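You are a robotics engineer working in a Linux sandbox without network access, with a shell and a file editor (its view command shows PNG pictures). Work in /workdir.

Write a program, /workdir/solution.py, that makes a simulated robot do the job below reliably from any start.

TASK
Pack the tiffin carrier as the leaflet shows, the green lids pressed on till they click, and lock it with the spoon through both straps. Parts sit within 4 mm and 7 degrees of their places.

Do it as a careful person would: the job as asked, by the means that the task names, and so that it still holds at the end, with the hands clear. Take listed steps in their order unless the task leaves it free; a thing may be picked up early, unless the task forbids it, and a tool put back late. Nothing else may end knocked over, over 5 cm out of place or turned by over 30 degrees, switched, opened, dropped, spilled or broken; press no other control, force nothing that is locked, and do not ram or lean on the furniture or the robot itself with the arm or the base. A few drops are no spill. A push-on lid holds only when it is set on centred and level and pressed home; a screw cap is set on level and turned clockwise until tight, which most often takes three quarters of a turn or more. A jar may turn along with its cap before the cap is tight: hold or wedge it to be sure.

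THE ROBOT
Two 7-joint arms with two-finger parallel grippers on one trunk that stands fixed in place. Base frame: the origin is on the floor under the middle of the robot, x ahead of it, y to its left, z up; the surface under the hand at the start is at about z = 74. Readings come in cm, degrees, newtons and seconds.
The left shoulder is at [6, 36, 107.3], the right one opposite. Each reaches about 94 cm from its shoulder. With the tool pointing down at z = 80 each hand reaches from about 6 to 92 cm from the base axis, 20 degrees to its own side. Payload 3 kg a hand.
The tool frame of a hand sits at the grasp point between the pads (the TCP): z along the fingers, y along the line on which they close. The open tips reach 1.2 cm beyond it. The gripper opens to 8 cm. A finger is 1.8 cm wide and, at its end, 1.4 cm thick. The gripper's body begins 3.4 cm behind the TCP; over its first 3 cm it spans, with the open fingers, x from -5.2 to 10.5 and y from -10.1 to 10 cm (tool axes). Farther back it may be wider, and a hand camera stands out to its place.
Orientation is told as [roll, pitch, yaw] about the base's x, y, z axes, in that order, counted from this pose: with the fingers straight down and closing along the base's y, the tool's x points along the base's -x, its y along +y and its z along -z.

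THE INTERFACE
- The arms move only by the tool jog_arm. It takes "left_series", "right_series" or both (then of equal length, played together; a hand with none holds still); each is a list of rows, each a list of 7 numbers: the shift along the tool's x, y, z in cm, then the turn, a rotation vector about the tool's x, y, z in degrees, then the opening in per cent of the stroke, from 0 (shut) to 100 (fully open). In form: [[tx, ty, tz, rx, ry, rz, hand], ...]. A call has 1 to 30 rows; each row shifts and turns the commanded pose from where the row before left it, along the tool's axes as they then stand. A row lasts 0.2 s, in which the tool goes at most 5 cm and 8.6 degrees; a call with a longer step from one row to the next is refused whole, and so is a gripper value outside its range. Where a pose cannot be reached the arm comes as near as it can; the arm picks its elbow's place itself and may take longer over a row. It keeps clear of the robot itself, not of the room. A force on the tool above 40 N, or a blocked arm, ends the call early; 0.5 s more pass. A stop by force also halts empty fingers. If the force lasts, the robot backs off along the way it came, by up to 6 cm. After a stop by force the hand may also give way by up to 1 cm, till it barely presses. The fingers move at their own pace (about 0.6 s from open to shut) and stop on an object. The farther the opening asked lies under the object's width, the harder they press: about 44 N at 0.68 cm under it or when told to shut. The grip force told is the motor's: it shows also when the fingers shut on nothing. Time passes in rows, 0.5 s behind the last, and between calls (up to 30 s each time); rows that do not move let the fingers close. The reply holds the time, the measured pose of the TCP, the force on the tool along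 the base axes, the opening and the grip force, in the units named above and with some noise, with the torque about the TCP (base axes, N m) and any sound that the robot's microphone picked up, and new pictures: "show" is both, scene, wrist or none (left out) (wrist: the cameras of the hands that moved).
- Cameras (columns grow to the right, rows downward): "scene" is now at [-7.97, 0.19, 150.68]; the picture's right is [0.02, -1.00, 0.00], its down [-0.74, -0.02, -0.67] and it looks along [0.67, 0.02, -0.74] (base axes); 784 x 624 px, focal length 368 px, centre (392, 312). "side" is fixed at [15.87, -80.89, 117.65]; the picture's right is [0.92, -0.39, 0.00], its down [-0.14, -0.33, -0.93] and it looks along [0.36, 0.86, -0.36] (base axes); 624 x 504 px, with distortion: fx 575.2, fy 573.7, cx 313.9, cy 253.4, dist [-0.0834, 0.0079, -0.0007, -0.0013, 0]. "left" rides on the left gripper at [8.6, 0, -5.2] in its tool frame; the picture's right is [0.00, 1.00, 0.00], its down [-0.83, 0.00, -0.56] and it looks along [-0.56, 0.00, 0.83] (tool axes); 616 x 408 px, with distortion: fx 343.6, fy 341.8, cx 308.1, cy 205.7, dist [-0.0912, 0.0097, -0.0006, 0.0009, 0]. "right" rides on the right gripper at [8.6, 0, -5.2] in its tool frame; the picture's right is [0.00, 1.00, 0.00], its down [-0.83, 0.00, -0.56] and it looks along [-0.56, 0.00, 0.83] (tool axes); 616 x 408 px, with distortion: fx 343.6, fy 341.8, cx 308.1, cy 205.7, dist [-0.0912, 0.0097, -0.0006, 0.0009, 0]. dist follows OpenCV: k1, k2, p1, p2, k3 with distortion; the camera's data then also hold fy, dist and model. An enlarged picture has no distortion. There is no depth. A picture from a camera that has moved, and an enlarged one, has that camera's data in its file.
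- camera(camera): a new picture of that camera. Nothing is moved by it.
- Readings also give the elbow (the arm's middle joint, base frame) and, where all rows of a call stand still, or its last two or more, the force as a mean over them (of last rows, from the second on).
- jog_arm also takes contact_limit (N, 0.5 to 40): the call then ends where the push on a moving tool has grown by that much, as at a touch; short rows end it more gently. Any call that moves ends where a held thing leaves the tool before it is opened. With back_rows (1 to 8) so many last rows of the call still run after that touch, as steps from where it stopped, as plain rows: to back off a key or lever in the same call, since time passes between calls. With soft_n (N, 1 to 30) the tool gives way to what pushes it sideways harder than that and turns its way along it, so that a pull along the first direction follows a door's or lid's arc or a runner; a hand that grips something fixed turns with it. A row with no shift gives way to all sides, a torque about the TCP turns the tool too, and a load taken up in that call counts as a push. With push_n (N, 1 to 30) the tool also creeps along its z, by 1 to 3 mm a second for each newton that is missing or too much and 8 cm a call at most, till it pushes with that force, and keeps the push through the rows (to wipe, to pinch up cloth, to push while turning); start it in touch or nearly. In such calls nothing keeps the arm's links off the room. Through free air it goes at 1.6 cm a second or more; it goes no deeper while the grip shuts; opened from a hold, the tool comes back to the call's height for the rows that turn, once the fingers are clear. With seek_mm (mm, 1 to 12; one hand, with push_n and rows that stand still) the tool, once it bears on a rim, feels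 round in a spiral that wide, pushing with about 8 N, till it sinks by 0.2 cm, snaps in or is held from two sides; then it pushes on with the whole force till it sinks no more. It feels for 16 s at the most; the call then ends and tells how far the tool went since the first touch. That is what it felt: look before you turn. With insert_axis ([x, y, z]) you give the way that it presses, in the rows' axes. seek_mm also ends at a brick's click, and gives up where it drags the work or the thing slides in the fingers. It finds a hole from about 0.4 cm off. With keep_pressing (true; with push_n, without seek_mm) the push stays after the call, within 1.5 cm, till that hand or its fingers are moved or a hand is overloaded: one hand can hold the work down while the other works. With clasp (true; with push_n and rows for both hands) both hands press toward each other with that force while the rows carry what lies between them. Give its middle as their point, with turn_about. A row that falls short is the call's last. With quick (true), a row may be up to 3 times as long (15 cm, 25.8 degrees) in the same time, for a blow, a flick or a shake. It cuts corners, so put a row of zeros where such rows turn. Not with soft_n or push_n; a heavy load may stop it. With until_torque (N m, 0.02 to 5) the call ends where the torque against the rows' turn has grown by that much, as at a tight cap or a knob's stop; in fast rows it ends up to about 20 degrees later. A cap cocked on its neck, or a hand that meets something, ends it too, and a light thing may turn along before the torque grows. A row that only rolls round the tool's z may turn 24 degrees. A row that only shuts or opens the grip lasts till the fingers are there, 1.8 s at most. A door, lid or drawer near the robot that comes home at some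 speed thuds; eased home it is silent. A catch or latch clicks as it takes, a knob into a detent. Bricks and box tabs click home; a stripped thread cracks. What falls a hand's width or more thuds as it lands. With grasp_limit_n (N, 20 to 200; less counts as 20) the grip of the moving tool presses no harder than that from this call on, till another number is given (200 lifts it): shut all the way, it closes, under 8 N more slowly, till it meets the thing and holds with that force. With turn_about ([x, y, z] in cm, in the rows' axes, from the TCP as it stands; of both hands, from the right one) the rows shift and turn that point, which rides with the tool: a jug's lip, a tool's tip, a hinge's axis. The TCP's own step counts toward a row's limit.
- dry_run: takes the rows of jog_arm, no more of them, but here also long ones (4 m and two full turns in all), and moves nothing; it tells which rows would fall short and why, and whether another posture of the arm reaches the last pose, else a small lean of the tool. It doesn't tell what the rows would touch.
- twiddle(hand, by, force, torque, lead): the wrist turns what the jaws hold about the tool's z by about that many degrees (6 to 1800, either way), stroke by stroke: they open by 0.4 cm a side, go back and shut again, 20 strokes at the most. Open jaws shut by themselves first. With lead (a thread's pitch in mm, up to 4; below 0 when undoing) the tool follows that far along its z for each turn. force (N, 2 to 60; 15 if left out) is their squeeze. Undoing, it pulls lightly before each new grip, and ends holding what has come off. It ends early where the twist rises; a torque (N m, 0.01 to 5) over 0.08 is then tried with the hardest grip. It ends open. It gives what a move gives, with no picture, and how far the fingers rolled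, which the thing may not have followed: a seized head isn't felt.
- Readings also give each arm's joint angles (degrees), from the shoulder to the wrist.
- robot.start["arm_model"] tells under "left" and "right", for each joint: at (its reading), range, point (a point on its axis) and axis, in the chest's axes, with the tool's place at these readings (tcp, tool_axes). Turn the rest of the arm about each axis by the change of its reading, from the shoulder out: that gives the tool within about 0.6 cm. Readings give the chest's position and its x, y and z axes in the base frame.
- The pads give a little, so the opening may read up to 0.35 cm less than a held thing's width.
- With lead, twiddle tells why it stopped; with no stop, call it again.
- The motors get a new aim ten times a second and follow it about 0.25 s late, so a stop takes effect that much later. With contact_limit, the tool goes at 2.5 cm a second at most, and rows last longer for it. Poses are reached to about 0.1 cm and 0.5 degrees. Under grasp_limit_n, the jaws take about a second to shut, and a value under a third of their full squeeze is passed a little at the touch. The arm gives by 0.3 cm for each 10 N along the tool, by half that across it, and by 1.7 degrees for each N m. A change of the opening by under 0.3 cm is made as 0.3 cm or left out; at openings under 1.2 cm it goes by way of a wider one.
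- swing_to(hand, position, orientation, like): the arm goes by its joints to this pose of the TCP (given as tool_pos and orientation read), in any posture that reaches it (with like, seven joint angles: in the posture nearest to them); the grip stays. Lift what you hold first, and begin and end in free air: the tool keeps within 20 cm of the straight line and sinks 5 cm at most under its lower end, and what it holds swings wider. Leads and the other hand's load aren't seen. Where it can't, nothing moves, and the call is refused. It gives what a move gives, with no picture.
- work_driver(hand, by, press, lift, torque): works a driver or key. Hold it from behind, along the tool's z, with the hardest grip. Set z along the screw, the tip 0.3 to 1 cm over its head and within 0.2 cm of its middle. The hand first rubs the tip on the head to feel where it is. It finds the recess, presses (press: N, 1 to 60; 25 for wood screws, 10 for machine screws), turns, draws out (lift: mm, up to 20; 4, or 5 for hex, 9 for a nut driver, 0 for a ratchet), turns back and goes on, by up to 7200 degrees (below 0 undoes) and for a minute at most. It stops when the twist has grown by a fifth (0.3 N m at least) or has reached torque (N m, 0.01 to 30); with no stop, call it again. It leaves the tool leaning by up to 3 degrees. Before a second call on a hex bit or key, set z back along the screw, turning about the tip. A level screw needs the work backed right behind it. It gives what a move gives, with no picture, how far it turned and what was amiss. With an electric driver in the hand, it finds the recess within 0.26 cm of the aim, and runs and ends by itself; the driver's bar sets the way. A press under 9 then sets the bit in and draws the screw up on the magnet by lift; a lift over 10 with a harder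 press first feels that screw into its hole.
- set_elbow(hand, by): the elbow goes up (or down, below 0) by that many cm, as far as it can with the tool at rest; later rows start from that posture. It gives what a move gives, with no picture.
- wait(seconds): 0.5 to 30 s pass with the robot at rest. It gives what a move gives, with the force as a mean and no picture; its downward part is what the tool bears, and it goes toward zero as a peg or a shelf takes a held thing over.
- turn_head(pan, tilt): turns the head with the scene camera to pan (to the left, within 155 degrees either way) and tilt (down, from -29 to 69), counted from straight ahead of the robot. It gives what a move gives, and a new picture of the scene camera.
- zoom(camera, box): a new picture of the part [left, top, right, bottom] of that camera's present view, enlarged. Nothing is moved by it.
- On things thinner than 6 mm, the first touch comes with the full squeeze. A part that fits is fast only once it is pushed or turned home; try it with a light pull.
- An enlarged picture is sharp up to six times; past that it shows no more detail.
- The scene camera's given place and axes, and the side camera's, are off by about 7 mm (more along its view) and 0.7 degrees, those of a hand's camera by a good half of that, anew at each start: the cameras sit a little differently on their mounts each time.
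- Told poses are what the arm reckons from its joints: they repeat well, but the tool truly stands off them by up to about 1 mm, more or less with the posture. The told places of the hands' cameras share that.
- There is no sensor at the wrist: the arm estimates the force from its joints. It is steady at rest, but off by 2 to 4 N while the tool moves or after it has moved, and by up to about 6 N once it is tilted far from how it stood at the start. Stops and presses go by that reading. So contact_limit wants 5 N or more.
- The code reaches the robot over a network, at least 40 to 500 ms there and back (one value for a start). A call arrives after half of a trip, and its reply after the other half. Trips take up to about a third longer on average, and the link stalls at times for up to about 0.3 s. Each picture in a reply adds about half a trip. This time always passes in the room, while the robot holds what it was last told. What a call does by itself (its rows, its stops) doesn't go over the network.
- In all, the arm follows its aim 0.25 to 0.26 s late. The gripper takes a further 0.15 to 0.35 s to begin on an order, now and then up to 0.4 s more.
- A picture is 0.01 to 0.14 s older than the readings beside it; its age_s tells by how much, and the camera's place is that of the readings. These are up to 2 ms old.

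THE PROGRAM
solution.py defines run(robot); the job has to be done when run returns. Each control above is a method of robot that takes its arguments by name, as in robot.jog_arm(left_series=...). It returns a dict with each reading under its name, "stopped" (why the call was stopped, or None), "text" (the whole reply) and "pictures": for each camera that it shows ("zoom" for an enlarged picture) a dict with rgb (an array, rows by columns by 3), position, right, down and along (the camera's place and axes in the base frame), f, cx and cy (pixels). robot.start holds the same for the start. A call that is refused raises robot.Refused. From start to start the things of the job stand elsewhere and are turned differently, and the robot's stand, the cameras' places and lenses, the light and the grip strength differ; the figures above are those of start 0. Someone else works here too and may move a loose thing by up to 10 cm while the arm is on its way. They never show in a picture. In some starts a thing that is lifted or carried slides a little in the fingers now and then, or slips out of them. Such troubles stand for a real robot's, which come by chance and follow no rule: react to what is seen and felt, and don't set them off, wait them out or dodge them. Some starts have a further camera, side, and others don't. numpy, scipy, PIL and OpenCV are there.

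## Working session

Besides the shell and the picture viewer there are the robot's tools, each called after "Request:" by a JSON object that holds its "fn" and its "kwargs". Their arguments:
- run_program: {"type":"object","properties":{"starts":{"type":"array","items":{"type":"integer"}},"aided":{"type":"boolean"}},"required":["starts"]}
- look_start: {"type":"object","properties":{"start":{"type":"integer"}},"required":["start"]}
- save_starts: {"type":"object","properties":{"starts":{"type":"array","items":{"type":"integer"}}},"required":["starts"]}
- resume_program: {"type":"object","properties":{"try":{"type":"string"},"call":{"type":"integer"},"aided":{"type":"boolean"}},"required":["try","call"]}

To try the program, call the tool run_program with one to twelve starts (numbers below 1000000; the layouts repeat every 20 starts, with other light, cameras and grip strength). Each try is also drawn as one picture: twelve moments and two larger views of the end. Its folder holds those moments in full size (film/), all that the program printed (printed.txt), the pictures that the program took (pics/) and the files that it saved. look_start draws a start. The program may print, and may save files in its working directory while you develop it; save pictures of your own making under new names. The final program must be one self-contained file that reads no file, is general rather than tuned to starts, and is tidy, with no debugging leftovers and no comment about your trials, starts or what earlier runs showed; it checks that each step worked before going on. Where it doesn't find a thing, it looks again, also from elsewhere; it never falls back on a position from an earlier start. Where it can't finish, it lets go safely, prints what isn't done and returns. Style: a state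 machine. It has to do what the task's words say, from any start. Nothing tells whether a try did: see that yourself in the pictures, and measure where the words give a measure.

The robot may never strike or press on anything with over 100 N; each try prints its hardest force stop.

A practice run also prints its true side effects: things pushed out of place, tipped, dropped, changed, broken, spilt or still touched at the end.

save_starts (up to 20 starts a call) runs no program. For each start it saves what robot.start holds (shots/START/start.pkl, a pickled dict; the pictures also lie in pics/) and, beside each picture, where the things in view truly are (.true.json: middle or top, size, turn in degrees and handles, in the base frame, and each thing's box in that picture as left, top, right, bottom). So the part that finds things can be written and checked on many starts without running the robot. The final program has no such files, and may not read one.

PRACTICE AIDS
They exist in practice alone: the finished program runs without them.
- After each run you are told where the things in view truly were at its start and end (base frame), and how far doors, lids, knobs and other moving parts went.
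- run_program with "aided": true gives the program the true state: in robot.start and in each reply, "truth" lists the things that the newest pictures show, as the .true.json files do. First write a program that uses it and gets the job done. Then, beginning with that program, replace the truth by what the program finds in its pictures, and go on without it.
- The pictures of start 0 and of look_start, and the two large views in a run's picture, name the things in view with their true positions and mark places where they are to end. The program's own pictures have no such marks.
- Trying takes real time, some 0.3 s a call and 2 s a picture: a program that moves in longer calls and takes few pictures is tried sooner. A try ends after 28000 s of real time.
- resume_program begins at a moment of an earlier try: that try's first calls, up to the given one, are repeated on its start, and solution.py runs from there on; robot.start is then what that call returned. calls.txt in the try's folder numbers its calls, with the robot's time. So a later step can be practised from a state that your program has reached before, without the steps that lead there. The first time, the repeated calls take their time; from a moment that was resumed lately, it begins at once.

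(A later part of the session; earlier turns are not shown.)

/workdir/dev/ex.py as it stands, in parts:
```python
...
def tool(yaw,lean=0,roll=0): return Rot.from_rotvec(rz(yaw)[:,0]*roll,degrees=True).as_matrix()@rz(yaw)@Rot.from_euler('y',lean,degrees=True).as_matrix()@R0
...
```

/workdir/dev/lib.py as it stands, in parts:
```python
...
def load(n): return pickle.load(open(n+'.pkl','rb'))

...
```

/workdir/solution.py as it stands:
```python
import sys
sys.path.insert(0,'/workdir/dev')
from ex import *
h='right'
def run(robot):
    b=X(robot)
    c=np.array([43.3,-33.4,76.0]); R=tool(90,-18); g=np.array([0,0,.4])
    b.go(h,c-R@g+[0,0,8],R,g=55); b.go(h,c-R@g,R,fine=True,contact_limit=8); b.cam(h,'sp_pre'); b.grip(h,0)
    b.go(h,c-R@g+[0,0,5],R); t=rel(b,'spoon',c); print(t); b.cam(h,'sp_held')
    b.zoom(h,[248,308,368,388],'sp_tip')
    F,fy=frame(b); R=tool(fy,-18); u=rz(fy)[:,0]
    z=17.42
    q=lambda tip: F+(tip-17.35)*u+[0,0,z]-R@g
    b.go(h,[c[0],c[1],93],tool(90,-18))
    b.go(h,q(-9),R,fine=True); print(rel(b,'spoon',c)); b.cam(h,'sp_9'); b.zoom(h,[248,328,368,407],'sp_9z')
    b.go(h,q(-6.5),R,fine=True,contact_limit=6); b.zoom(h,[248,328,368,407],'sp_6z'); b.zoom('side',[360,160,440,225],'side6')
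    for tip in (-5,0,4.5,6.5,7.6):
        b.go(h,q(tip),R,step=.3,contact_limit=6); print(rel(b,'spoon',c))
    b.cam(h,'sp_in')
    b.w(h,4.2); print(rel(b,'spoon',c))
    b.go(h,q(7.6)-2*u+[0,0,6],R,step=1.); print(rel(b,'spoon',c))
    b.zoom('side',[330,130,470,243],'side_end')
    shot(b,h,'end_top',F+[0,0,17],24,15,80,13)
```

View /workdir/start0/pics/000_scene.png

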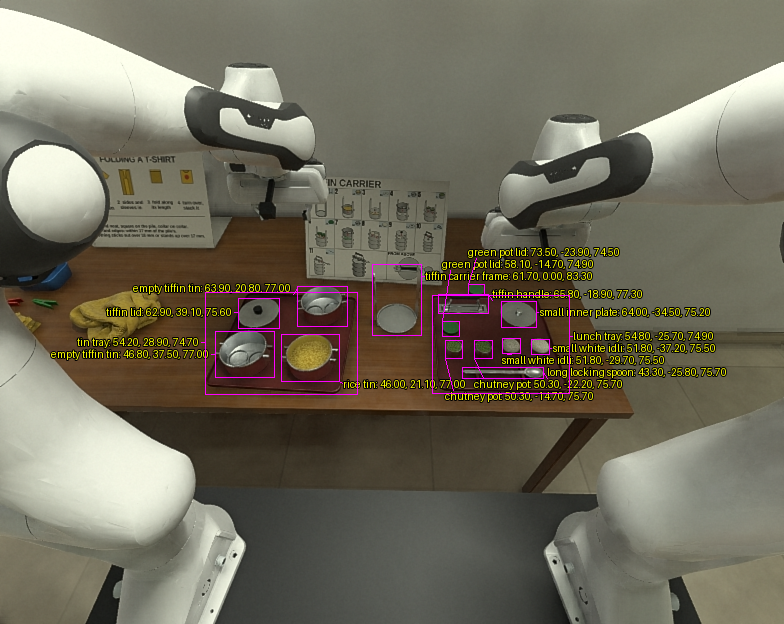

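```bash
cd /workdir; cat dev/mont.py; ls runs/004_start0/*.png runs/005_start0/*.png runs/006_start0/*.png runs/007_start0/*.png runs/008_start0/*.png runs/009_start0/*.png runs/010_start0/*.png | sed 's/runs\///' | tr '\n' ' '; python3 - <<'E'
import pickle,json,glob,numpy as np
s=pickle.load(open('shots/0/start.pkl','rb'))
print(s.keys())
print(json.dumps(s['arm_model'])[:2500])
for i in range(20):
    T=json.load(open(glob.glob(f'shots/{i}/pics/*scene.true.json')[0]))
    T=T['things'] if isinstance(T,dict) and 'things' in T else T
    if i==0: print(T[0])
    f=[t for t in T if 'frame' in t['name']]
    s=pickle.load(open(f'shots/{i}/start.pkl','rb'))
    print(i,[(t['centre'][:2],t['yaw']) for t in f],list(s['pictures']),s['chest position'] if 'chest position' in s else '')
E
```

```text
import cv2, numpy as np, sys
def mont(files, out, cols=4, crop=None, scale=1.0, labels=None):
    ims=[]
    for i,f in enumerate(files):
        im=cv2.imread(f) if isinstance(f,str) else f
        if crop: im=im[crop[1]:crop[3],crop[0]:crop[2]]
        im=cv2.resize(im,None,fx=scale,fy=scale,interpolation=cv2.INTER_AREA if scale<1 else cv2.INTER_CUBIC)
        im=im.copy()
        cv2.putText(im,str(labels[i] if labels else i),(3,16),cv2.FONT_HERSHEY_SIMPLEX,.5,(0,255,255),1)
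        ims.append(im)
    h=max(i.shape[0] for i in ims); w=max(i.shape[1] for i in ims)
    rows=(len(ims)+cols-1)//cols
    M=np.zeros((rows*h,cols*w,3),np.uint8)
    for k,im in enumerate(ims):
        M[k//cols*h:k//cols*h+im.shape[0],k%cols*w:k%cols*w+im.shape[1]]=im
    cv2.imwrite(out,M)
if __name__=='__main__':
    out=sys.argv[1]; cols=int(sys.argv[2]); scale=float(sys.argv[3])
    mont(sys.argv[4:],out,cols,None,scale,[f.split('/')[-1] for f in sys.argv[4:]])
004_start0/film.png 004_start0/frame_side.png 004_start0/frame_top.png 004_start0/frame_top_full.png 004_start0/g0.png 004_start0/g1.png 004_start0/handle_end.png 004_start0/handle_obl.png 004_start0/handle_top.png 004_start0/lid_obl.png 004_start0/plate_obl.png 004_start0/pot_obl.png 004_start0/rice_obl.png 004_start0/rice_top.png 004_start0/spoon_obl.png 004_start0/spoon_top.png 004_start0/strap.png 004_start0/tin_obl.png 004_start0/tin_top.png 005_start0/film.png 005_start0/frame_top.png 005_start0/frame_top_full.png 005_start0/strap.png 005_start0/strap2.png 005_start0/strap3.png 006_start0/film.png 006_start0/stack.png 006_start0/t1_held.png 006_start0/t1_over.png 006_start0/t1_side.png 006_start0/t2_held.png 006_start0/t2_over.png 006_start0/t2_side.png 006_start0/t3_held.png 006_start0/t3_over.png 006_start0/t3_side.png 007_start0/film.png 007_start0/plate_held.png 007_start0/plate_over.png 007_start0/pot_down-1.png 007_start0/pot_down1.png 007_start0/pot_held-1.png 007_start0/pot_held1.png 007_start0/pot_over-1.png 007_start0/pot_over1.png 008_start0/film.png 008_start0/lid_held-1.png 008_start0/lid_held1.png 008_start0/lid_over-1.png 008_start0/lid_over1.png 008_start0/lid_set-1.png 008_start0/lid_set1.png 009_start0/film.png 009_start0/handle_over.png 009_start0/handle_pre.png 009_start0/handle_set.png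 009_start0/idli_held-1.png 009_start0/idli_held1.png 009_start0/idli_pre-1.png 009_start0/idli_pre1.png 009_start0/idli_set-1.png 009_start0/idli_set1.png 009_start0/lid_set-1.png 009_start0/top_over.png 010_start0/end_top.png 010_start0/film.png 010_start0/side6.png 010_start0/side_end.png 010_start0/sp_6z.png 010_start0/sp_9.png 010_start0/sp_9z.png 010_start0/sp_held.png 010_start0/sp_in.png 010_start0/sp_pre.png 010_start0/sp_tip.png dict_keys(['stopped', 'text', 'time', 'left_tool_pos', 'left_orientation', 'left_wrist_force', 'left_ft_torque', 'left_width', 'left_gripper_force', 'left_joint angles', 'left_elbow', 'right_tool_pos', 'right_orientation', 'right_wrist_force', 'right_ft_torque', 'right_width', 'right_gripper_force', 'right_joint angles', 'right_elbow', 'chest position', 'chest axes', 'head pan, tilt', 'pictures', 'arm_model'])
{"left": {"at": [6.35, 7.31, 4.57, 110.39, -0.63, 62.37, 11.21], "range": [[-164.0, 164.0], [-99.0, 99.0], [-164.0, 164.0], [6.0, 174.0], [-164.0, 164.0], [-33.0, 179.0], [-209.0, 119.0]], "point": [[6.0, 36.0, 0.0], [6.0, 36.0, 0.0], [9.99, 35.56, 31.34], [18.03, 34.0, 30.3], [55.17, 26.75, 19.77], [55.17, 26.75, 19.77], [63.79, 25.04, 9.06]], "axis": [[0.0, 0.0, -1.0], [0.1106, 0.9939, 0.0], [-0.1264, 0.0141, -0.9919], [0.1888, 0.982, -0.0101], [-0.8687, 0.1719, 0.4645], [0.1939, 0.981, -0.0004], [0.0008, 0.0002, 1.0]], "slides": [false, false, false, false, false, false, false], "tcp": [63.78, 25.04, -0.94], "tool_axes": [[-1.0, -0.0006, 0.0008], [-0.0006, 1.0, -0.0002], [-0.0008, -0.0002, -1.0]]}, "right": {"at": [5.94, -5.92, 4.25, 133.91, 0.52, 51.93, 9.83], "range": [[-164.0, 164.0], [-99.0, 99.0], [-164.0, 164.0], [6.0, 174.0], [-164.0, 164.0], [-33.0, 179.0], [-209.0, 119.0]], "point": [[6.0, -36.0, 0.0], [6.0, -36.0, 0.0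], [2.76, -36.34, 31.43], [10.83, -34.88, 32.28], [45.64, -28.78, 15.14], [45.64, -28.78, 15.14], [54.32, -27.27, 4.45]], "axis": [[0.0, 0.0, 1.0], [-0.1035, 0.9946, 0.0], [-0.1027, -0.0107, 0.9947], [-0.1765, 0.9843, -0.0076], [0.7765, 0.1344, -0.6157], [-0.171, 0.9853, -0.0005], [0.0014, -0.0003, -1.0]], "slides": [false, false, false, false, false, false, false], "tcp": [54.34, -27.28, -5.55], "tool_axes": [[-1.0, -0.0002, -0.0014], [-0.0002, 1.0, -0.0003], [0.0014, -0.0003, -1.0]]}}
{'name': 'tiffin carrier frame', 'centre': [61.7, 0.0, 83.3], 'size': [12.0, 11.1, 18.7], 'yaw': 105.0, 'tilt': 0, 'foot_top_z': [74.0, 92.7], 'box': [372, 264, 421, 335]}
0 [([61.7, 0.0], 105.0)] ['scene', 'right', 'left', 'side'] [0.01, -0.01, 107.3]
1 [([55.1, -2.6], -175.0)] ['scene', 'right', 'left', 'side'] [0.01, 0.0, 107.3]
2 [([54.8, -4.2], 79.0)] ['scene', 'right', 'left', 'side'] [0.0, -0.01, 107.29]
3 [([50.1, -17.9], 94.0)] ['scene', 'right', 'left', 'side'] [-0.01, 0.0, 107.31]
4 [([67.5, 0.6], -91.0)] ['scene', 'right', 'left', 'side'] [0.02, -0.01, 107.29]
5 [([46.8, -14.8], 135.0)] ['scene', 'right', 'left', 'side'] [0.0, 0.01, 107.31]
6 [([53.8, -10.6], 19.0)] ['scene', 'right', 'left', 'side'] [-0.01, -0.0, 107.31]
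7 [([64.3, -4.4], -7.0)] ['scene', 'right', 'left', 'side'] [0.0, -0.0, 107.29]
8 [([62.3, -6.0], 21.0)] ['scene', 'right', 'left', 'side'] [-0.0, -0.0, 107.3]
9 [([63.1, -1.7], 2.0)] ['scene', 'right', 'left', 'side'] [-0.01, 0.02, 107.33]
10 [([50.5, -4.5], -108.0)] ['scene', 'right', 'left', 'side'] [0.01, 0.0, 107.29]
11 [([62.7, -3.0], -162.0)] ['scene', 'right', 'left', 'side'] [-0.01, 0.0, 107.29]
12 [([54.8, -10.1], 99.0)] ['scene', 'right', 'left', 'side'] [-0.03, -0.0, 107.3]
13 [([53.3, -12.0], -96.0)] ['scene', 'right', 'left', 'side'] [0.01, -0.0, 107.3]
14 [([68.2, -14.7], 71.0)] ['scene', 'right', 'left', 'side'] [-0.02, -0.01, 107.29]
15 [([57.4, -3.3], -62.0)] ['scene', 'right', 'left', 'side'] [-0.01, -0.01, 107.29]
16 [([45.3, -1.3], -86.0)] ['scene', 'right', 'left', 'side'] [0.0, -0.01, 107.29]
17 [([52.6, -11.7], 4.0)] ['scene', 'right', 'left', 'side'] [0.0, 0.0, 107.28]
18 [([67.6, -8.5], 8.0)] ['scene', 'right', 'left', 'side'] [0.01, -0.01, 107.31]
19 [([61.8, -2.5], -142.0)] ['scene', 'right', 'left', 'side'] [-0.0, 0.0, 107.29]
```

```bash
cd /workdir; mkdir -p view; r=runs/004_start0; python3 dev/mont.py view/a.png 3 1 $r/tin_top.png $r/rice_obl.png $r/lid_obl.png $r/plate_obl.png $r/handle_top.png $r/spoon_obl.png $r/pot_obl.png runs/005_start0/frame_top.png runs/005_start0/strap.png; python3 dev/mont.py view/b.png 3 1 runs/006_start0/t2_held.png runs/006_start0/t2_over.png runs/007_start0/plate_over.png runs/007_start0/pot_over1.png runs/008_start0/lid_over1.png runs/009_start0/idli_pre1.png runs/009_start0/handle_pre.png runs/009_start0/handle_over.png runs/009_start0/top_over.png; python3 -c "
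import cv2
for f in 'ab': print(cv2.imread('view/%s.png'%f).shape)"
```

```text
(1233, 1848, 3)
(1233, 1848, 3)
```

View /workdir/view/a.png

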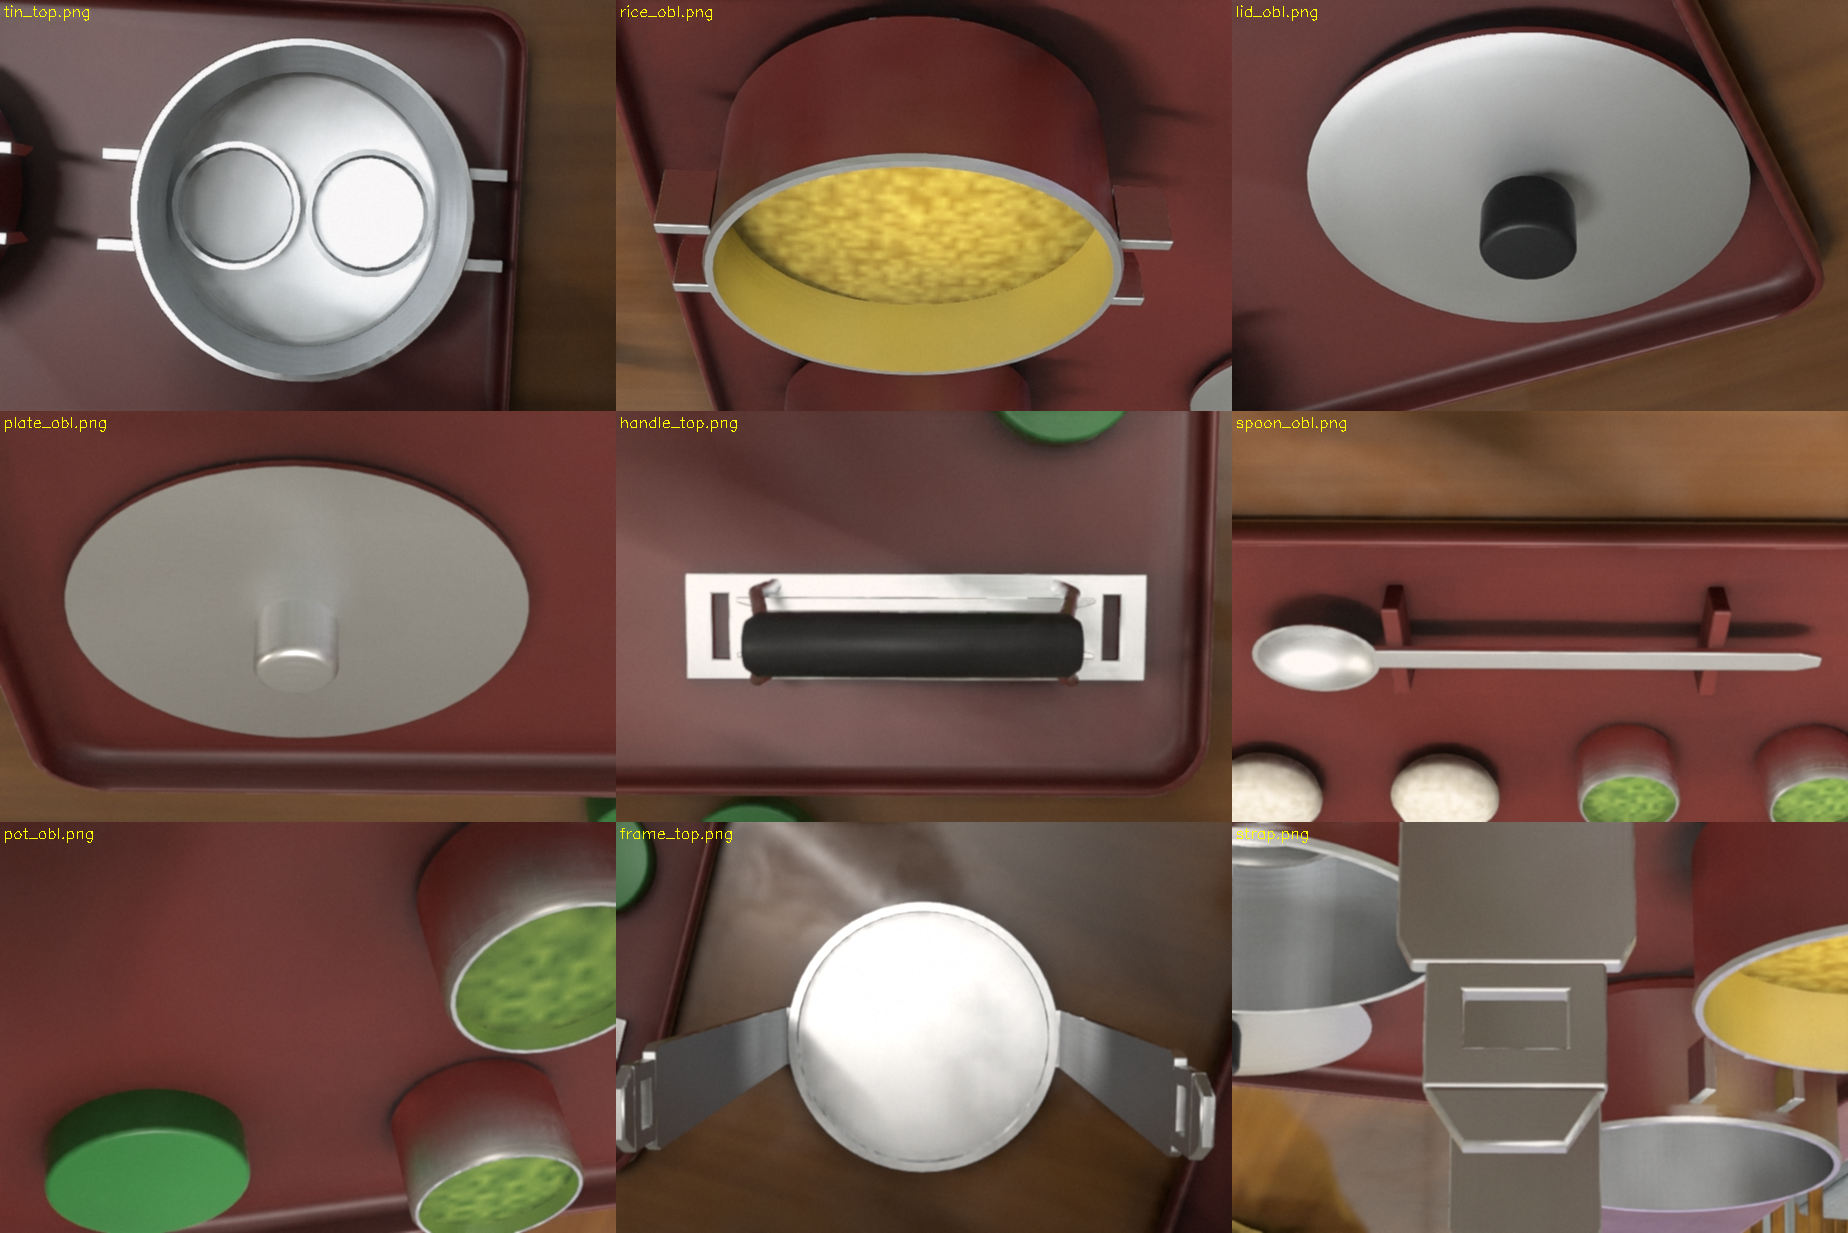

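View /workdir/view/b.png

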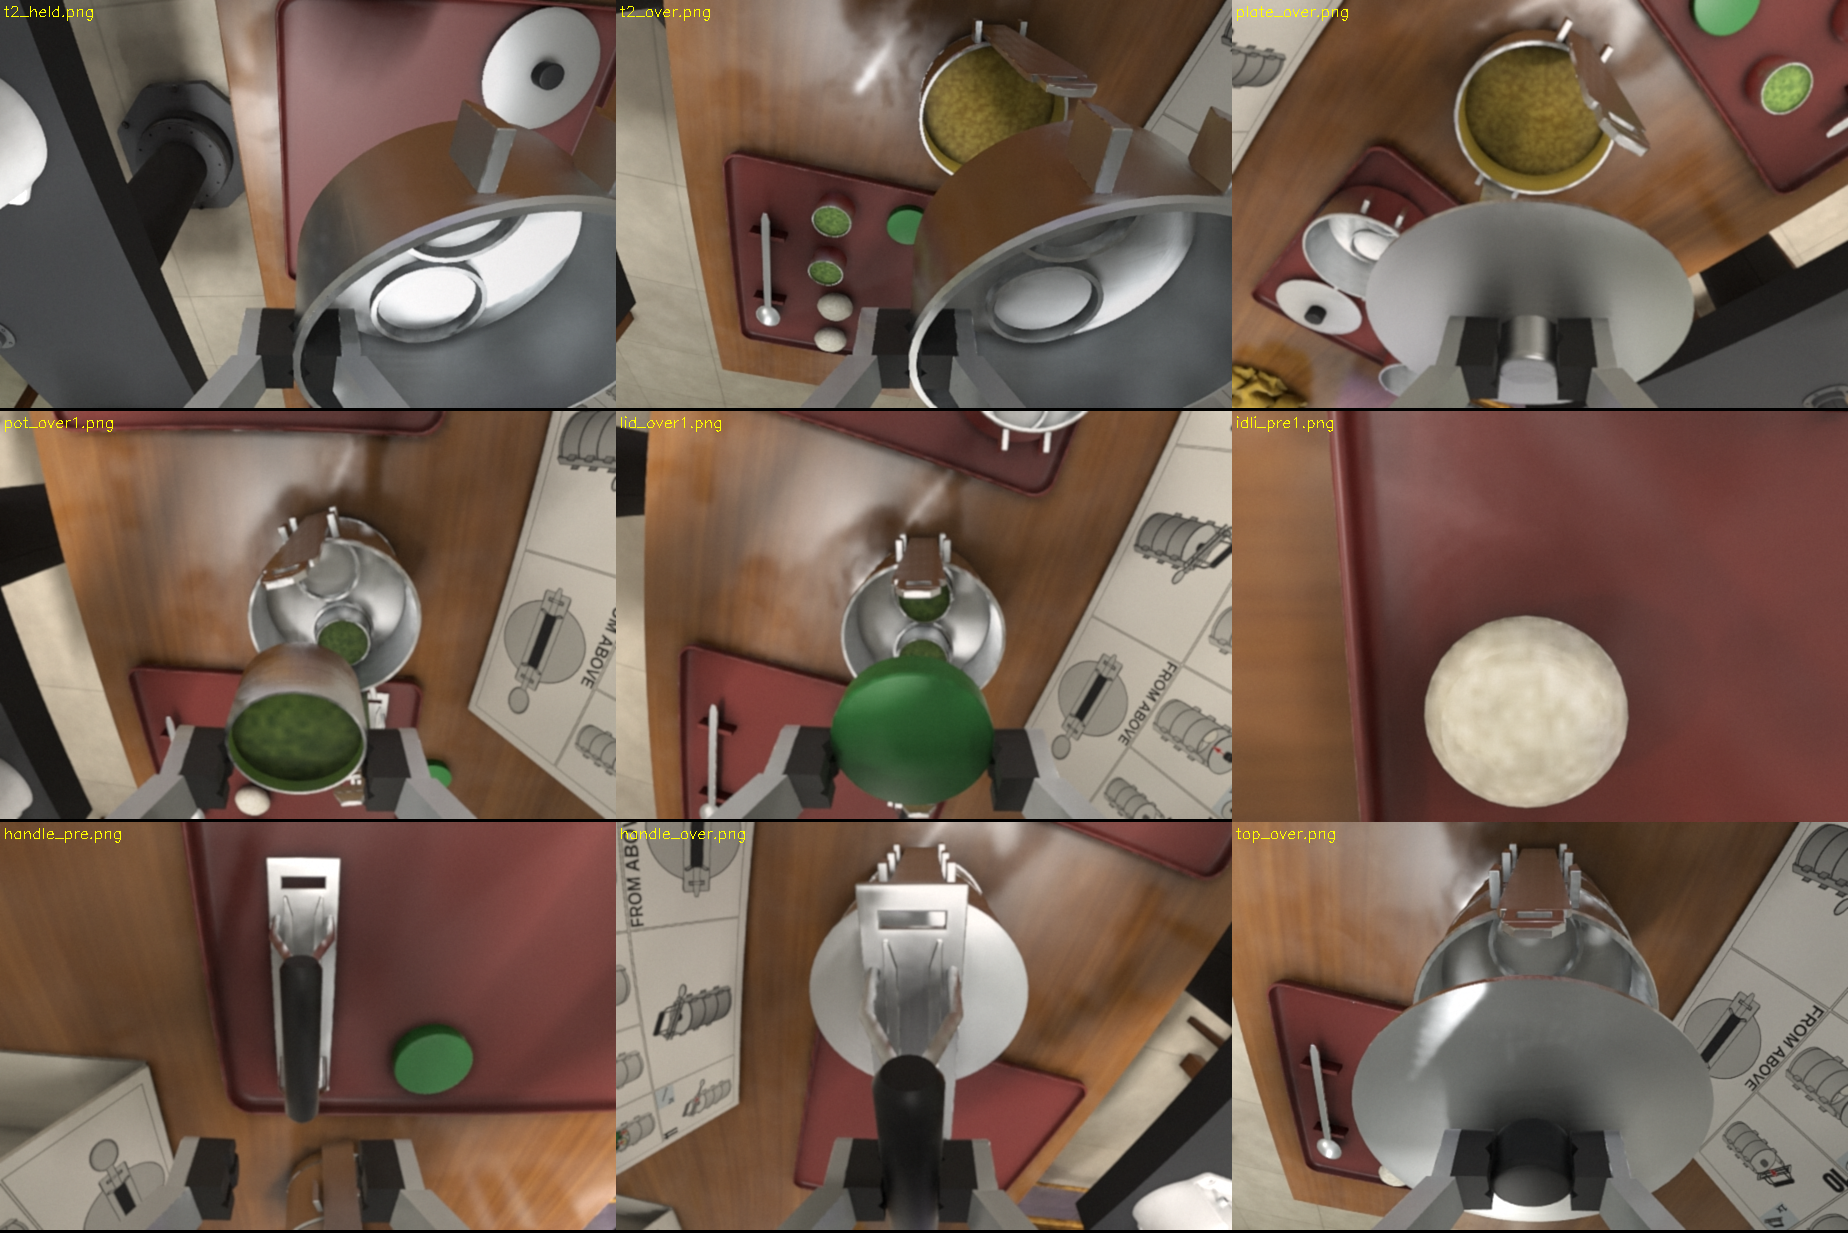

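```bash
mkdir -p /workdir/src && cd /workdir/src && cat > p0_base.py <<'E'
"""Packs the tiffin carrier in the leaflet's order and locks it with the spoon.

Lengths are in cm and angles in degrees. A pose is a 4x4 matrix. A thing's own
frame has its origin under its middle, z up and x along its straps, ears or shaft.
"""
import itertools

import cv2
import numpy as np
from scipy.spatial import ConvexHull
from scipy.spatial.transform import Rotation

TABLE = 74.0
TRAY_FLOOR = TABLE + 0.4


# ---------------------------------------------------------------- geometry

def shift(x=0.0, y=0.0, z=0.0):
    pose = np.eye(4)
    pose[:3, 3] = x, y, z
    return pose


def turn(x=0.0, y=0.0, z=0.0):
    """The pose of a rotation vector."""
    pose = np.eye(4)
    pose[:3, :3] = cv2.Rodrigues(np.radians([x, y, z]).astype(float))[0]
    return pose


def turn_of(pose):
    return Rotation.from_matrix(pose[:3, :3]).as_rotvec(degrees=True)


def inverse(pose):
    return np.linalg.inv(pose)


def apply(pose, points):
    return np.asarray(points, float) @ pose[:3, :3].T + pose[:3, 3]


def unit(vectors):
    return vectors / (np.linalg.norm(vectors, axis=-1, keepdims=True) + 1e-12)


def wrap(angle):
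    return (angle + 180.0) % 360.0 - 180.0


def yaw_of(pose):
    """The part of a pose's rotation that is about the vertical."""
    return np.degrees(np.arctan2(pose[1, 0] - pose[0, 1], pose[0, 0] + pose[1, 1]))


def tilt_of(pose):
    return np.degrees(np.arccos(np.clip(pose[2, 2], -1.0, 1.0)))


def upright(position, yaw=0.0):
    return shift(*position) @ turn(z=yaw)


def gap(a, b):
    """The horizontal distance between two poses."""
    return float(np.linalg.norm(a[:2, 3] - b[:2, 3]))


DOWN = np.diag([-1.0, 1.0, -1.0, 1.0])


def hand_pose(position, yaw=0.0, lean=0.0, roll=0.0):
    """Fingers down and camera towards yaw; lean raises the camera's side."""
    return upright(position, yaw) @ turn(x=roll) @ turn(y=-lean) @ DOWN
E
cd /workdir; python3 - <<'E'
import sys; sys.path[:0]=['dev','src']
from p0_base import *
import ex, lib
print(np.round(ex.tool(30,15,5),3)); print(np.round(hand_pose([0,0,0],30,-15,5)[:3,:3],3))
print(ex.tool(0,15)@lib.CAMP, ex.tool(0,0)@lib.CAMP)
E
sed -n 1,40p runs/010_start0/printed.txt | cut -c1-250; head -5 runs/010_start0/calls.txt | cut -c1-300
```

```text
[[-0.825 -0.498 -0.266]
 [-0.502  0.863 -0.057]
 [ 0.258  0.087 -0.962]]
[[-0.825 -0.498 -0.266]
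 [-0.502  0.863 -0.057]
 [ 0.258  0.087 -0.962]]
[-6.96110307  0.          7.24865808] [-8.6  0.   5.2]
right grip 0 2.82 43.8 [0.4, 1.4, 0.9] None
  REL long locking spoon [-20.23  24.57] z [6.3 7.2] tilt 1 yaw -90.0 frame [61.7, 0.1, 83.3] 105.0 0
{'name': 'long locking spoon', 'centre': [43.2, -25.8, 80.8], 'size': [19.5, 3.1, 0.8], 'yaw': -90.0, 'tilt': 1, 'foot_top_z': [80.3, 81.2]}
  REL long locking spoon [-18.63   0.02] z [16.7 17.6] tilt 1 yaw -75.0 frame [61.7, 0.1, 83.3] 105.0 0
{'name': 'long locking spoon', 'centre': [66.5, -17.9, 91.1], 'size': [19.5, 3.1, 0.8], 'yaw': -75.0, 'tilt': 1, 'foot_top_z': [90.7, 91.6]}
  REL long locking spoon [-14.8    0.03] z [16.7 17.5] tilt 1 yaw -75.0 frame [61.7, 0.1, 83.3] 105.0 0
{'name': 'long locking spoon', 'centre': [65.5, -14.2, 91.1], 'size': [19.5, 3.1, 0.8], 'yaw': -75.0, 'tilt': 1, 'foot_top_z': [90.7, 91.5]}
  REL long locking spoon [-9.7   0.11] z [16.7 17.7] tilt 1 yaw -75.0 frame [61.7, 0.1, 83.3] 105.0 0
{'name': 'long locking spoon', 'centre': [64.1, -9.3, 91.2], 'size': [19.5, 3.1, 0.8], 'yaw': -75.0, 'tilt': 1, 'foot_top_z': [90.7, 91.7]}
  REL long locking spoon [-5.19 -0.06] z [16.8 17.7] tilt 1 yaw -75.0 frame [61.7, 0.1, 83.3] 105.0 0
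{'name': 'long locking spoon', 'centre': [63.1, -4.9, 91.2], 'size': [19.5, 3.1, 0.8], 'yaw': -75.0, 'tilt': 1, 'foot_top_z': [90.8, 91.7]}
  REL long locking spoon [-3.39  0.08] z [16.7 17.7] tilt 0 yaw -75.0 frame [61.7, 0.1, 83.3] 105.0 0
{'name': 'long locking spoon', 'centre': [62.5, -3.2, 91.2], 'size': [19.5, 3.1, 0.8], 'yaw': -75.0, 'tilt': 0, 'foot_top_z': [90.7, 91.7]}
  REL long locking spoon [-2.16  0.06] z [16.7 17.6] tilt 1 yaw -75.0 frame [61.7, 0.1, 83.3] 105.0 0
{'name': 'long locking spoon', 'centre': [62.2, -2.0, 91.1], 'size': [19.5, 3.1, 0.8], 'yaw': -75.0, 'tilt': 1, 'foot_top_z': [90.7, 91.6]}
right grip 52.5 4.22 0.0 [0.4, -0.4, 0.3] None
  REL long locking spoon [-2.16  0.06] z [16.7 17.5] tilt 0 yaw -75.0 frame [61.7, 0.1, 83.3] 105.0 0
{'name': 'long locking spoon', 'centre': [62.2, -2.0, 91.1], 'size': [19.5, 3.1, 0.8], 'yaw': -75.0, 'tilt': 0, 'foot_top_z': [90.7, 91.5]}
  REL long locking spoon [-2.16  0.06] z [16.7 17.5] tilt 0 yaw -75.0 frame [61.7, 0.1, 83.3] 105.0 0
{'name': 'long locking spoon', 'centre': [62.2, -2.0, 91.1], 'size': [19.5, 3.1, 0.8], 'yaw': -75.0, 'tilt': 0, 'foot_top_z': [90.7, 91.5]}
1 2.1 s jog_arm
2 2.6 s camera
3 6.5 s jog_arm
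4 9.1 s jog_arm
5 10.8 s jog_arm
```

```bash
cd /workdir/src && sed -i 's/turn(x=roll) @ turn(y=-lean) @ DOWN/turn(x=roll) @ turn(y=lean) @ DOWN/' p0_base.py && cat >> p0_base.py <<'E'


LENS = np.array([8.6, 0.0, -5.2])
SIGHT = np.array([-0.5615, 0.0, 0.8275])


def look_pose(target, distance, heading, slope):
    """The hand pose whose camera faces heading and looks down on target by slope."""
    pose = hand_pose((0, 0, 0), heading, slope - 55.84)
    pose[:3, 3] = np.asarray(target) - apply(pose, LENS + distance * SIGHT)
    return pose
E
cat > p3_arm.py <<'E'


# ---------------------------------------------------------------- the arms

class Link:
    """The robot, and its latest readings."""

    def __init__(self, robot):
        self.robot = robot
        self.state = robot.start

    def call(self, control, **arguments):
        reply = getattr(self.robot, control)(**arguments)
        self.state = {**self.state, **reply}
        return reply


class Arm:
    def __init__(self, link, side):
        self.link, self.side = link, side
        self.sign = 1 if side == "left" else -1
        self.opening = 8.0
        start = link.robot.start
        model = start["arm_model"][side]
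        chest = shift(*start["chest position"])
        chest[:3, :3] = np.array(start["chest axes"]).T
        self.home = np.array(model["at"], float)
        self.limits = np.array(model["range"], float)
        self.points = apply(chest, model["point"])
        self.axes = unit(np.array(model["axis"]) @ chest[:3, :3].T)
        tool = shift(*model["tcp"])
        tool[:3, :3] = Rotation.from_matrix(np.array(model["tool_axes"]).T).as_matrix()
        self.tool = chest @ tool

    def reading(self, name):
        return self.link.state[f"{self.side}_{name}"]

    @property
    def pose(self):
        pose = shift(*self.reading("tool_pos"))
        pose[:3, :3] = Rotation.from_euler("xyz", self.reading("orientation"), True).as_matrix()
        return pose @ DOWN

    @property
    def width(self):
        return self.reading("width")

    def azimuth(self, pose):
        x, y = pose[:2, 3] - self.points[0, :2]
        return np.degrees(np.arctan2(y, x))

    def split(self, pose, wrist=None):
        """Position, yaw and tilt of a pose, with the yaw on the turn that the wrist takes."""
        wrist = self.limits[6].mean() if wrist is None else wrist
        level = pose @ DOWN
        middle = self.azimuth(pose) + self.sign * wrist
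        yaw = middle + wrap(yaw_of(level) - middle)
        return np.r_[pose[:3, 3], yaw, turn_of(turn(z=-yaw) @ level)]

    def chain(self, angles):
        """The joints' points and axes, and the tool's pose, at these joint angles."""
        pose, points, axes = np.eye(4), [], []
        for point, axis, angle in zip(self.points, self.axes, angles - self.home):
            points.append(pose[:3, :3] @ point + pose[:3, 3])
            axes.append(pose[:3, :3] @ axis)
            step = turn(*(axis * angle))
            step[:3, 3] = point - step[:3, :3] @ point
            pose = pose @ step
        return np.array(points), np.array(axes), pose @ self.tool

    def solve(self, pose):
        """Joint angles with the elbow up that give the pose, or None."""
        angles = np.array([-self.sign * self.azimuth(pose), 10, 0, 110, 0, 60, 0], float)
        angles[6] = self.sign * (self.split(pose)[3] - self.azimuth(pose))
        for _ in range(30):
            points, axes, tool = self.chain(angles)
            error = np.r_[pose[:3, 3] - tool[:3, 3], 0.5 * turn_of(pose @ inverse(tool)),
                          -0.2 * angles[2]]
            if np.abs(error).max() < 0.05:
                return angles
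            slope = np.vstack([np.radians(np.cross(axes, tool[:3, 3] - points)).T, 0.5 * axes.T,
                               0.2 * np.eye(7)[2]])
            step = np.linalg.solve(slope.T @ slope + 1e-4 * np.eye(7), slope.T @ error)
            angles += step * min(1.0, 25.0 / np.abs(step).max())
            angles = np.clip(angles, *self.limits.T)
        return None

    def path(self, goals, step):
        """Poses along straight legs through the goals; what is held stays level."""
        here = self.split(self.pose, self.reading("joint angles")[6])
        poses = []
        for goal in goals:
            there = self.split(goal)
            change = there - here
            count = max(np.linalg.norm(change[:3]) / step,
                        (abs(change[3]) + np.linalg.norm(change[4:])) / 8.0, 1.0)
            for part in np.linspace(0, 1, int(np.ceil(count)) + 1)[1:]:
                state = here + part * change
                poses.append(upright(state[:3], state[3]) @ turn(*state[4:]) @ DOWN)
            here = there
        return poses

    def jog(self, rows, **options):
        grip = 100.0 * self.opening / 8.0
        series = [[*map(float, row), grip] for row in rows]
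        return self.link.call("jog_arm", **{self.side + "_series": series}, **options)

    def move(self, *goals, step=3.5, rest=2, **options):
        """Goes through the goals; the reply tells whether something stopped it."""
        poses = self.path(goals, step)
        while True:
            count = len(poses) if len(poses) + rest <= 30 else min(len(poses) - 1, 30)
            batch, poses = [self.pose] + poses[:count], poses[count:]
            moves = [inverse(a) @ b for a, b in zip(batch, batch[1:])]
            rows = [np.r_[move[:3, 3], turn_of(move)] for move in moves]
            rows += [np.zeros(6)] * (0 if poses else rest)
            reply = self.jog(rows, **options)
            if reply["stopped"] or not poses:
                return reply
E
cd /workdir; cat > dev/collect1.py <<'E'
import pickle, json
def run(robot):
    link=Link(robot); L=Arm(link,'left'); R=Arm(link,'right')
    out=[]
    def keep(name,reply,cam,side=None):
        P=dict(reply['pictures'][cam]); 
        out.append(dict(name=name,pic=P,truth=reply.get('truth'),state={k:v for k,v in link.state.items() if k not in('pictures','text','truth','arm_model')},side=side))
    def go(a,*g):
        r=a.move(*g,rest=4)
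        q=a.solve(g[-1]); e=inverse(g[-1])@a.pose
        print(a.side[0],np.round(g[-1][:3,3]),'e',round(np.linalg.norm(e[:3,3]),2),np.round(a.reading('joint angles')).astype(int),None if q is None else np.round(q).astype(int),r['stopped'] or '')
    for a in (L,R): go(a,hand_pose((32,a.sign*62,108),0))
    r=link.call('camera',camera='scene'); keep('scene',r,'scene'); TT=r['truth']
    P=r['pictures']['scene']
    def pr(X):
        X=np.array(X,float)-P['position']; return np.array([X@P['right'],X@P['down']])/(X@P['along'])*P['f']+[P['cx'],P['cy']]
    for y in (25,-5,-36):
        c=pr((58,y,79)); h=P['f']*.3
        r=link.call('zoom',camera='scene',box=[int(c[0]-h),int(c[1]-h*624/784),int(c[0]+h),int(c[1]+h*624/784)]); keep('zoom%d'%y,r,'zoom')
    def find(n): return np.array([t for t in TT if n in t['name']][0]['centre'])
    F=find('frame'); F[2]=74
    for a,c in ((L,find('tin tray')),(R,find('lunch tray'))):
        c[2]=76; az=a.azimuth(shift(*c))
        views=[(c,30,az-a.sign*(k-10),s) for k,s in ((-80,75),(0,60),(90,75),(180,70))]
        if a is R: views+=[(F+[0,0,8],26,az+170,75),(F+[0,0,8],26,az+50,70),(F+[0,0,8],26,az-70,75)]
        else: views+=[(F+[0,0,8],30,az-90,60)]
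        for i,(t,d,h,s) in enumerate(views):
            p=look_pose(t,d,h,s)
            while p[2,3]<97: d+=1; p=look_pose(t,d,h,s)
            if a.solve(p) is None: print('no',i); continue
            up=a.pose; up[2,3]=106; up2=p.copy(); up2[2,3]=106
            go(a,up,up2,p)
            keep('%s%d'%(a.side,i),link.call('camera',camera=a.side),a.side,a.side)
        up=a.pose; up[2,3]=108
        go(a,up,hand_pose((32,a.sign*62,108),0))
    pickle.dump(out,open('shots.pkl','wb'))
E
cat src/p0_base.py src/p3_arm.py dev/collect1.py > solution.py; python3 -c "
import solution as s,pickle,numpy as np,time
class R: start=pickle.load(open('shots/0/start.pkl','rb'))
l=s.Link(R)
for side in ('left','right'):
    a=s.Arm(l,side); t=time.time(); print(a.solve(a.pose),a.home,time.time()-t); print(a.solve(s.hand_pose((32,a.sign*62,108),0)))
"
```

```text
[1.07296696e+01 7.20408099e+00 2.49135876e-07 1.10567741e+02
 2.95846833e-03 6.22305440e+01 1.07281055e+01] [  6.35   7.31   4.57 110.39  -0.63  62.37  11.21] 0.0015649795532226562
[-4.50210026e+01 -3.26412421e+01 -7.22365612e-08  1.49001714e+02
  2.64415570e-03  6.36423094e+01 -4.50235070e+01]
[ 1.02619872e+01 -5.94399298e+00  7.69336163e-06  1.33955779e+02
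 -2.01568972e-02  5.18997337e+01  1.02687000e+01] [  5.94  -5.92   4.25 133.91   0.52  51.93   9.83] 0.0007259845733642578
[-4.50039606e+01 -3.26844451e+01  3.58888789e-08  1.49036073e+02
  1.30234273e-03  6.36591966e+01 -4.50093136e+01]
```

Request:
{"fn": "run_program", "kwargs": {"starts": [0,1,3], "aided": true}}

```text
start 0: the program crashed; ended at 12 s after 6 calls; force stops 0; side effects: none; picture: runs/011_start0/film.png
truly, at the start (base frame, cm): tiffin carrier frame middle [61.7, 0.0, 83.3], turned 105.0 degrees; rice tin middle [46.0, 21.1, 77.0], turned -93.0 degrees; small inner plate middle [64.0, -34.5, 75.2], turned -90.0 degrees; empty tiffin tin middle [46.8, 37.5, 77.0], turned -93.0 degrees; empty tiffin tin middle [63.9, 20.8, 77.0], turned -77.0 degrees; tiffin lid middle [62.9, 39.1, 75.6], turned -175.0 degrees; tiffin handle middle [65.8, -18.9, 77.3], turned -90.0 degrees; long locking spoon middle [43.3, -25.8, 75.7], turned -90.0 degrees; chutney pot middle [50.3, -14.7, 75.7], turned -90.0 degrees; small white idli middle [51.8, -29.7, 75.5], turned -90.0 degrees; chutney pot middle [50.3, -22.2, 75.7], turned -90.0 degrees; small white idli middle [51.8, -37.2, 75.5], turned -90.0 degrees; green pot lid middle [58.1, -14.7, 74.9], turned -90.0 degrees; green pot lid middle [73.5, -23.9, 74.5], turned -95.0 degrees; lunch tray middle [54.8, -25.7, 74.9], turned -90.0 degrees; tin tray middle [54.2, 28.9, 74.7], turned -93.0 degrees
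truly, at the end (base frame, cm): tiffin carrier frame middle [61.7, 0.0, 83.3], turned 105.0 degrees; rice tin middle [46.0, 21.1, 77.0], turned -93.0 degrees; small inner plate middle [64.0, -34.5, 75.2], turned -90.0 degrees; empty tiffin tin middle [46.8, 37.5, 77.0], turned -93.0 degrees; empty tiffin tin middle [63.9, 20.8, 77.0], turned -77.0 degrees; tiffin lid middle [62.9, 39.1, 75.6], turned -175.0 degrees; tiffin handle middle [65.8, -18.9, 77.3], turned -90.0 degrees; long locking spoon middle [43.3, -25.8, 75.7], turned -90.0 degrees; chutney pot middle [50.3, -14.7, 75.7], turned -90.0 degrees; small white idli middle [51.8, -29.7, 75.5], turned -90.0 degrees; chutney pot middle [50.3, -22.2, 75.7], turned -90.0 degrees; small white idli middle [51.8, -37.2, 75.5], turned -90.0 degrees; green pot lid middle [58.1, -14.7, 74.9], turned -90.0 degrees; green pot lid middle [73.5, -23.9, 74.5], turned -95.0 degrees; yellow t-shirt middle [60.4, 76.7, 76.8], its own corners (two of the hem, then the upper outer ends) [[58.1, 71.6, 74.1], [52.6, 81.8, 74.2], [52.2, 81.1, 74.2], [65.1, 74.3, 74.1]], the middle of its top edge [66.2, 81.5, 74.5], 19% lying open
l [ 32.  62. 108.] e 0.08 [-18 -36 -24 148 -15  66 -32] [-45 -33   0 149   0  64 -45] 
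r [ 32. -62. 108.] e 0.02 [-17 -36 -25 149 -16  66 -31] [-45 -33   0 149   0  64 -45] 
Traceback (most recent call last):
  File "solution.py", line 227, in run
    for a,c in ((L,find('tin tray')),(R,find('lunch tray'))):
                   ~~~~^^^^^^^^^^^^
  File "solution.py", line 225, in find
    def find(n): return np.array([t for t in TT if n in t['name']][0]['centre'])
                                 ~~~~~~~~~~~~~~~~~~~~~~~~~~~~~~~~~^^^
IndexError: list index out of range

start 1: the program crashed; ended at 9 s after 6 calls; force stops 0; side effects: none; picture: runs/011_start1/film.png
truly, at the start (base frame, cm): tiffin carrier frame middle [55.1, -2.6, 83.3], turned -175.0 degrees; rice tin middle [43.0, 14.4, 77.0], turned -89.0 degrees; small inner plate middle [59.0, -39.5, 75.2], turned -90.0 degrees; empty tiffin tin middle [42.7, 30.8, 77.0], turned -89.0 degrees; empty tiffin tin middle [58.6, 14.7, 77.0], turned -89.0 degrees; tiffin lid middle [58.3, 31.1, 75.6], turned -89.0 degrees; tiffin handle middle [60.8, -23.9, 77.3], turned -90.0 degrees; long locking spoon middle [38.3, -30.8, 75.7], turned -90.0 degrees; chutney pot middle [45.3, -19.7, 75.7], turned -90.0 degrees; small white idli middle [46.8, -34.7, 75.5], turned -90.0 degrees; chutney pot middle [71.6, -34.5, 75.3], turned 140.0 degrees; small white idli middle [46.8, -42.2, 75.5], turned -90.0 degrees; green pot lid middle [53.1, -19.7, 74.9], turned -90.0 degrees; green pot lid middle [53.4, -30.2, 74.9], turned -113.0 degrees; tin tray middle [50.7, 22.8, 74.7], turned -89.0 degrees; lunch tray middle [49.8, -30.7, 74.9], turned -90.0 degrees
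truly, at the end (base frame, cm): tiffin carrier frame middle [55.1, -2.6, 83.3], turned -175.0 degrees; rice tin middle [43.0, 14.4, 77.0], turned -89.0 degrees; small inner plate middle [59.0, -39.5, 75.2], turned -90.0 degrees; empty tiffin tin middle [42.7, 30.8, 77.0], turned -89.0 degrees; empty tiffin tin middle [58.6, 14.7, 77.0], turned -89.0 degrees; tiffin lid middle [58.3, 31.1, 75.6], turned -89.0 degrees; tiffin handle middle [60.8, -23.9, 77.3], turned -90.0 degrees; long locking spoon middle [38.3, -30.8, 75.7], turned -90.0 degrees; chutney pot middle [45.3, -19.7, 75.7], turned -90.0 degrees; small white idli middle [46.8, -34.7, 75.5], turned -90.0 degrees; chutney pot middle [71.6, -34.5, 75.3], turned 140.0 degrees; small white idli middle [46.8, -42.2, 75.5], turned -90.0 degrees; green pot lid middle [53.1, -19.7, 74.9], turned -90.0 degrees; green pot lid middle [53.4, -30.2, 74.9], turned -113.0 degrees; yellow t-shirt middle [55.4, 71.7, 76.8], its own corners (two of the hem, then the upper outer ends) [[53.1, 66.6, 74.1], [47.6, 76.8, 74.2], [47.2, 76.1, 74.2], [60.1, 69.3, 74.1]], the middle of its top edge [61.2, 76.5, 74.5], 19% lying open
l [ 32.  62. 108.] e 0.11 [ -7 -40 -34 148 -22  68 -26] [-45 -33   0 149   0  64 -45] 
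r [ 32. -62. 108.] e 0.07 [-19 -36 -23 149 -15  65 -32] [-45 -33   0 149   0  64 -45] 
Traceback (most recent call last):
  File "solution.py", line 227, in run
    for a,c in ((L,find('tin tray')),(R,find('lunch tray'))):
                   ~~~~^^^^^^^^^^^^
  File "solution.py", line 225, in find
    def find(n): return np.array([t for t in TT if n in t['name']][0]['centre'])
                                 ~~~~~~~~~~~~~~~~~~~~~~~~~~~~~~~~~^^^
IndexError: list index out of range

start 3: the program crashed; ended at 10 s after 6 calls; force stops 0; side effects: none; picture: runs/011_start3/film.png
truly, at the start (base frame, cm): tiffin carrier frame middle [50.1, -17.9, 83.3], turned 94.0 degrees; rice tin middle [36.5, 2.4, 77.0], turned -93.0 degrees; small inner plate middle [54.0, -54.5, 75.2], turned -90.0 degrees; empty tiffin tin middle [37.3, 18.8, 77.0], turned -93.0 degrees; empty tiffin tin middle [52.1, 1.6, 77.0], turned -93.0 degrees; tiffin lid middle [52.8, 18.0, 75.6], turned -93.0 degrees; tiffin handle middle [57.3, -39.7, 77.3], turned -103.0 degrees; long locking spoon middle [33.3, -45.8, 75.7], turned -90.0 degrees; chutney pot middle [40.3, -34.7, 75.7], turned -90.0 degrees; small white idli middle [44.0, -50.6, 75.5], turned -179.0 degrees; chutney pot middle [40.3, -42.2, 75.7], turned -90.0 degrees; small white idli middle [41.8, -57.2, 75.5], turned -90.0 degrees; green pot lid middle [48.1, -34.7, 74.9], turned -90.0 degrees; green pot lid middle [48.7, -43.2, 74.9], turned -70.0 degrees; lunch tray middle [44.8, -45.7, 74.9], turned -90.0 degrees; tiffin leaflet middle [74.4, -21.1, 87.3], turned -86.0 degrees
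truly, at the end (base frame, cm): tiffin carrier frame middle [50.1, -17.9, 83.3], turned 94.0 degrees; rice tin middle [36.5, 2.4, 77.0], turned -93.0 degrees; small inner plate middle [54.0, -54.5, 75.2], turned -90.0 degrees; empty tiffin tin middle [37.3, 18.8, 77.0], turned -93.0 degrees; empty tiffin tin middle [52.1, 1.6, 77.0], turned -93.0 degrees; tiffin lid middle [52.8, 18.0, 75.6], turned -93.0 degrees; tiffin handle middle [57.3, -39.7, 77.3], turned -103.0 degrees; long locking spoon middle [33.3, -45.8, 75.7], turned -90.0 degrees; chutney pot middle [40.3, -34.7, 75.7], turned -90.0 degrees; small white idli middle [44.0, -50.6, 75.5], turned -179.0 degrees; chutney pot middle [40.3, -42.2, 75.7], turned -90.0 degrees; small white idli middle [41.8, -57.2, 75.5], turned -90.0 degrees; green pot lid middle [48.1, -34.7, 74.9], turned -90.0 degrees; green pot lid middle [48.7, -43.2, 74.9], turned -70.0 degrees; yellow t-shirt middle [50.4, 56.7, 76.8], its own corners (two of the hem, then the upper outer ends) [[48.1, 51.6, 74.1], [42.6, 61.8, 74.2], [42.2, 61.1, 74.2], [55.1, 54.3, 74.1]], the middle of its top edge [56.2, 61.5, 74.5], 19% lying open; lunch tray middle [44.8, -45.7, 74.9], turned -90.0 degrees
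l [ 32.  62. 108.] e 0.12 [ -4 -41 -36 148 -25  69 -24] [-45 -33   0 149   0  64 -45] 
r [ 32. -62. 108.] e 0.09 [-24 -35 -19 149 -12  65 -35] [-45 -33   0 149   0  64 -45] 
Traceback (most recent call last):
  File "solution.py", line 227, in run
    for a,c in ((L,find('tin tray')),(R,find('lunch tray'))):
                   ~~~~^^^^^^^^^^^^
  File "solution.py", line 225, in find
    def find(n): return np.array([t for t in TT if n in t['name']][0]['centre'])
                                 ~~~~~~~~~~~~~~~~~~~~~~~~~~~~~~~~~^^^
IndexError: list index out of range
```

```bash
ls /workdir/runs
```

```text
002_start0
003_start0
004_start0
005_start0
006_start0
007_start0
008_start0
009_start0
010_start0
011_start0
011_start1
011_start3
```

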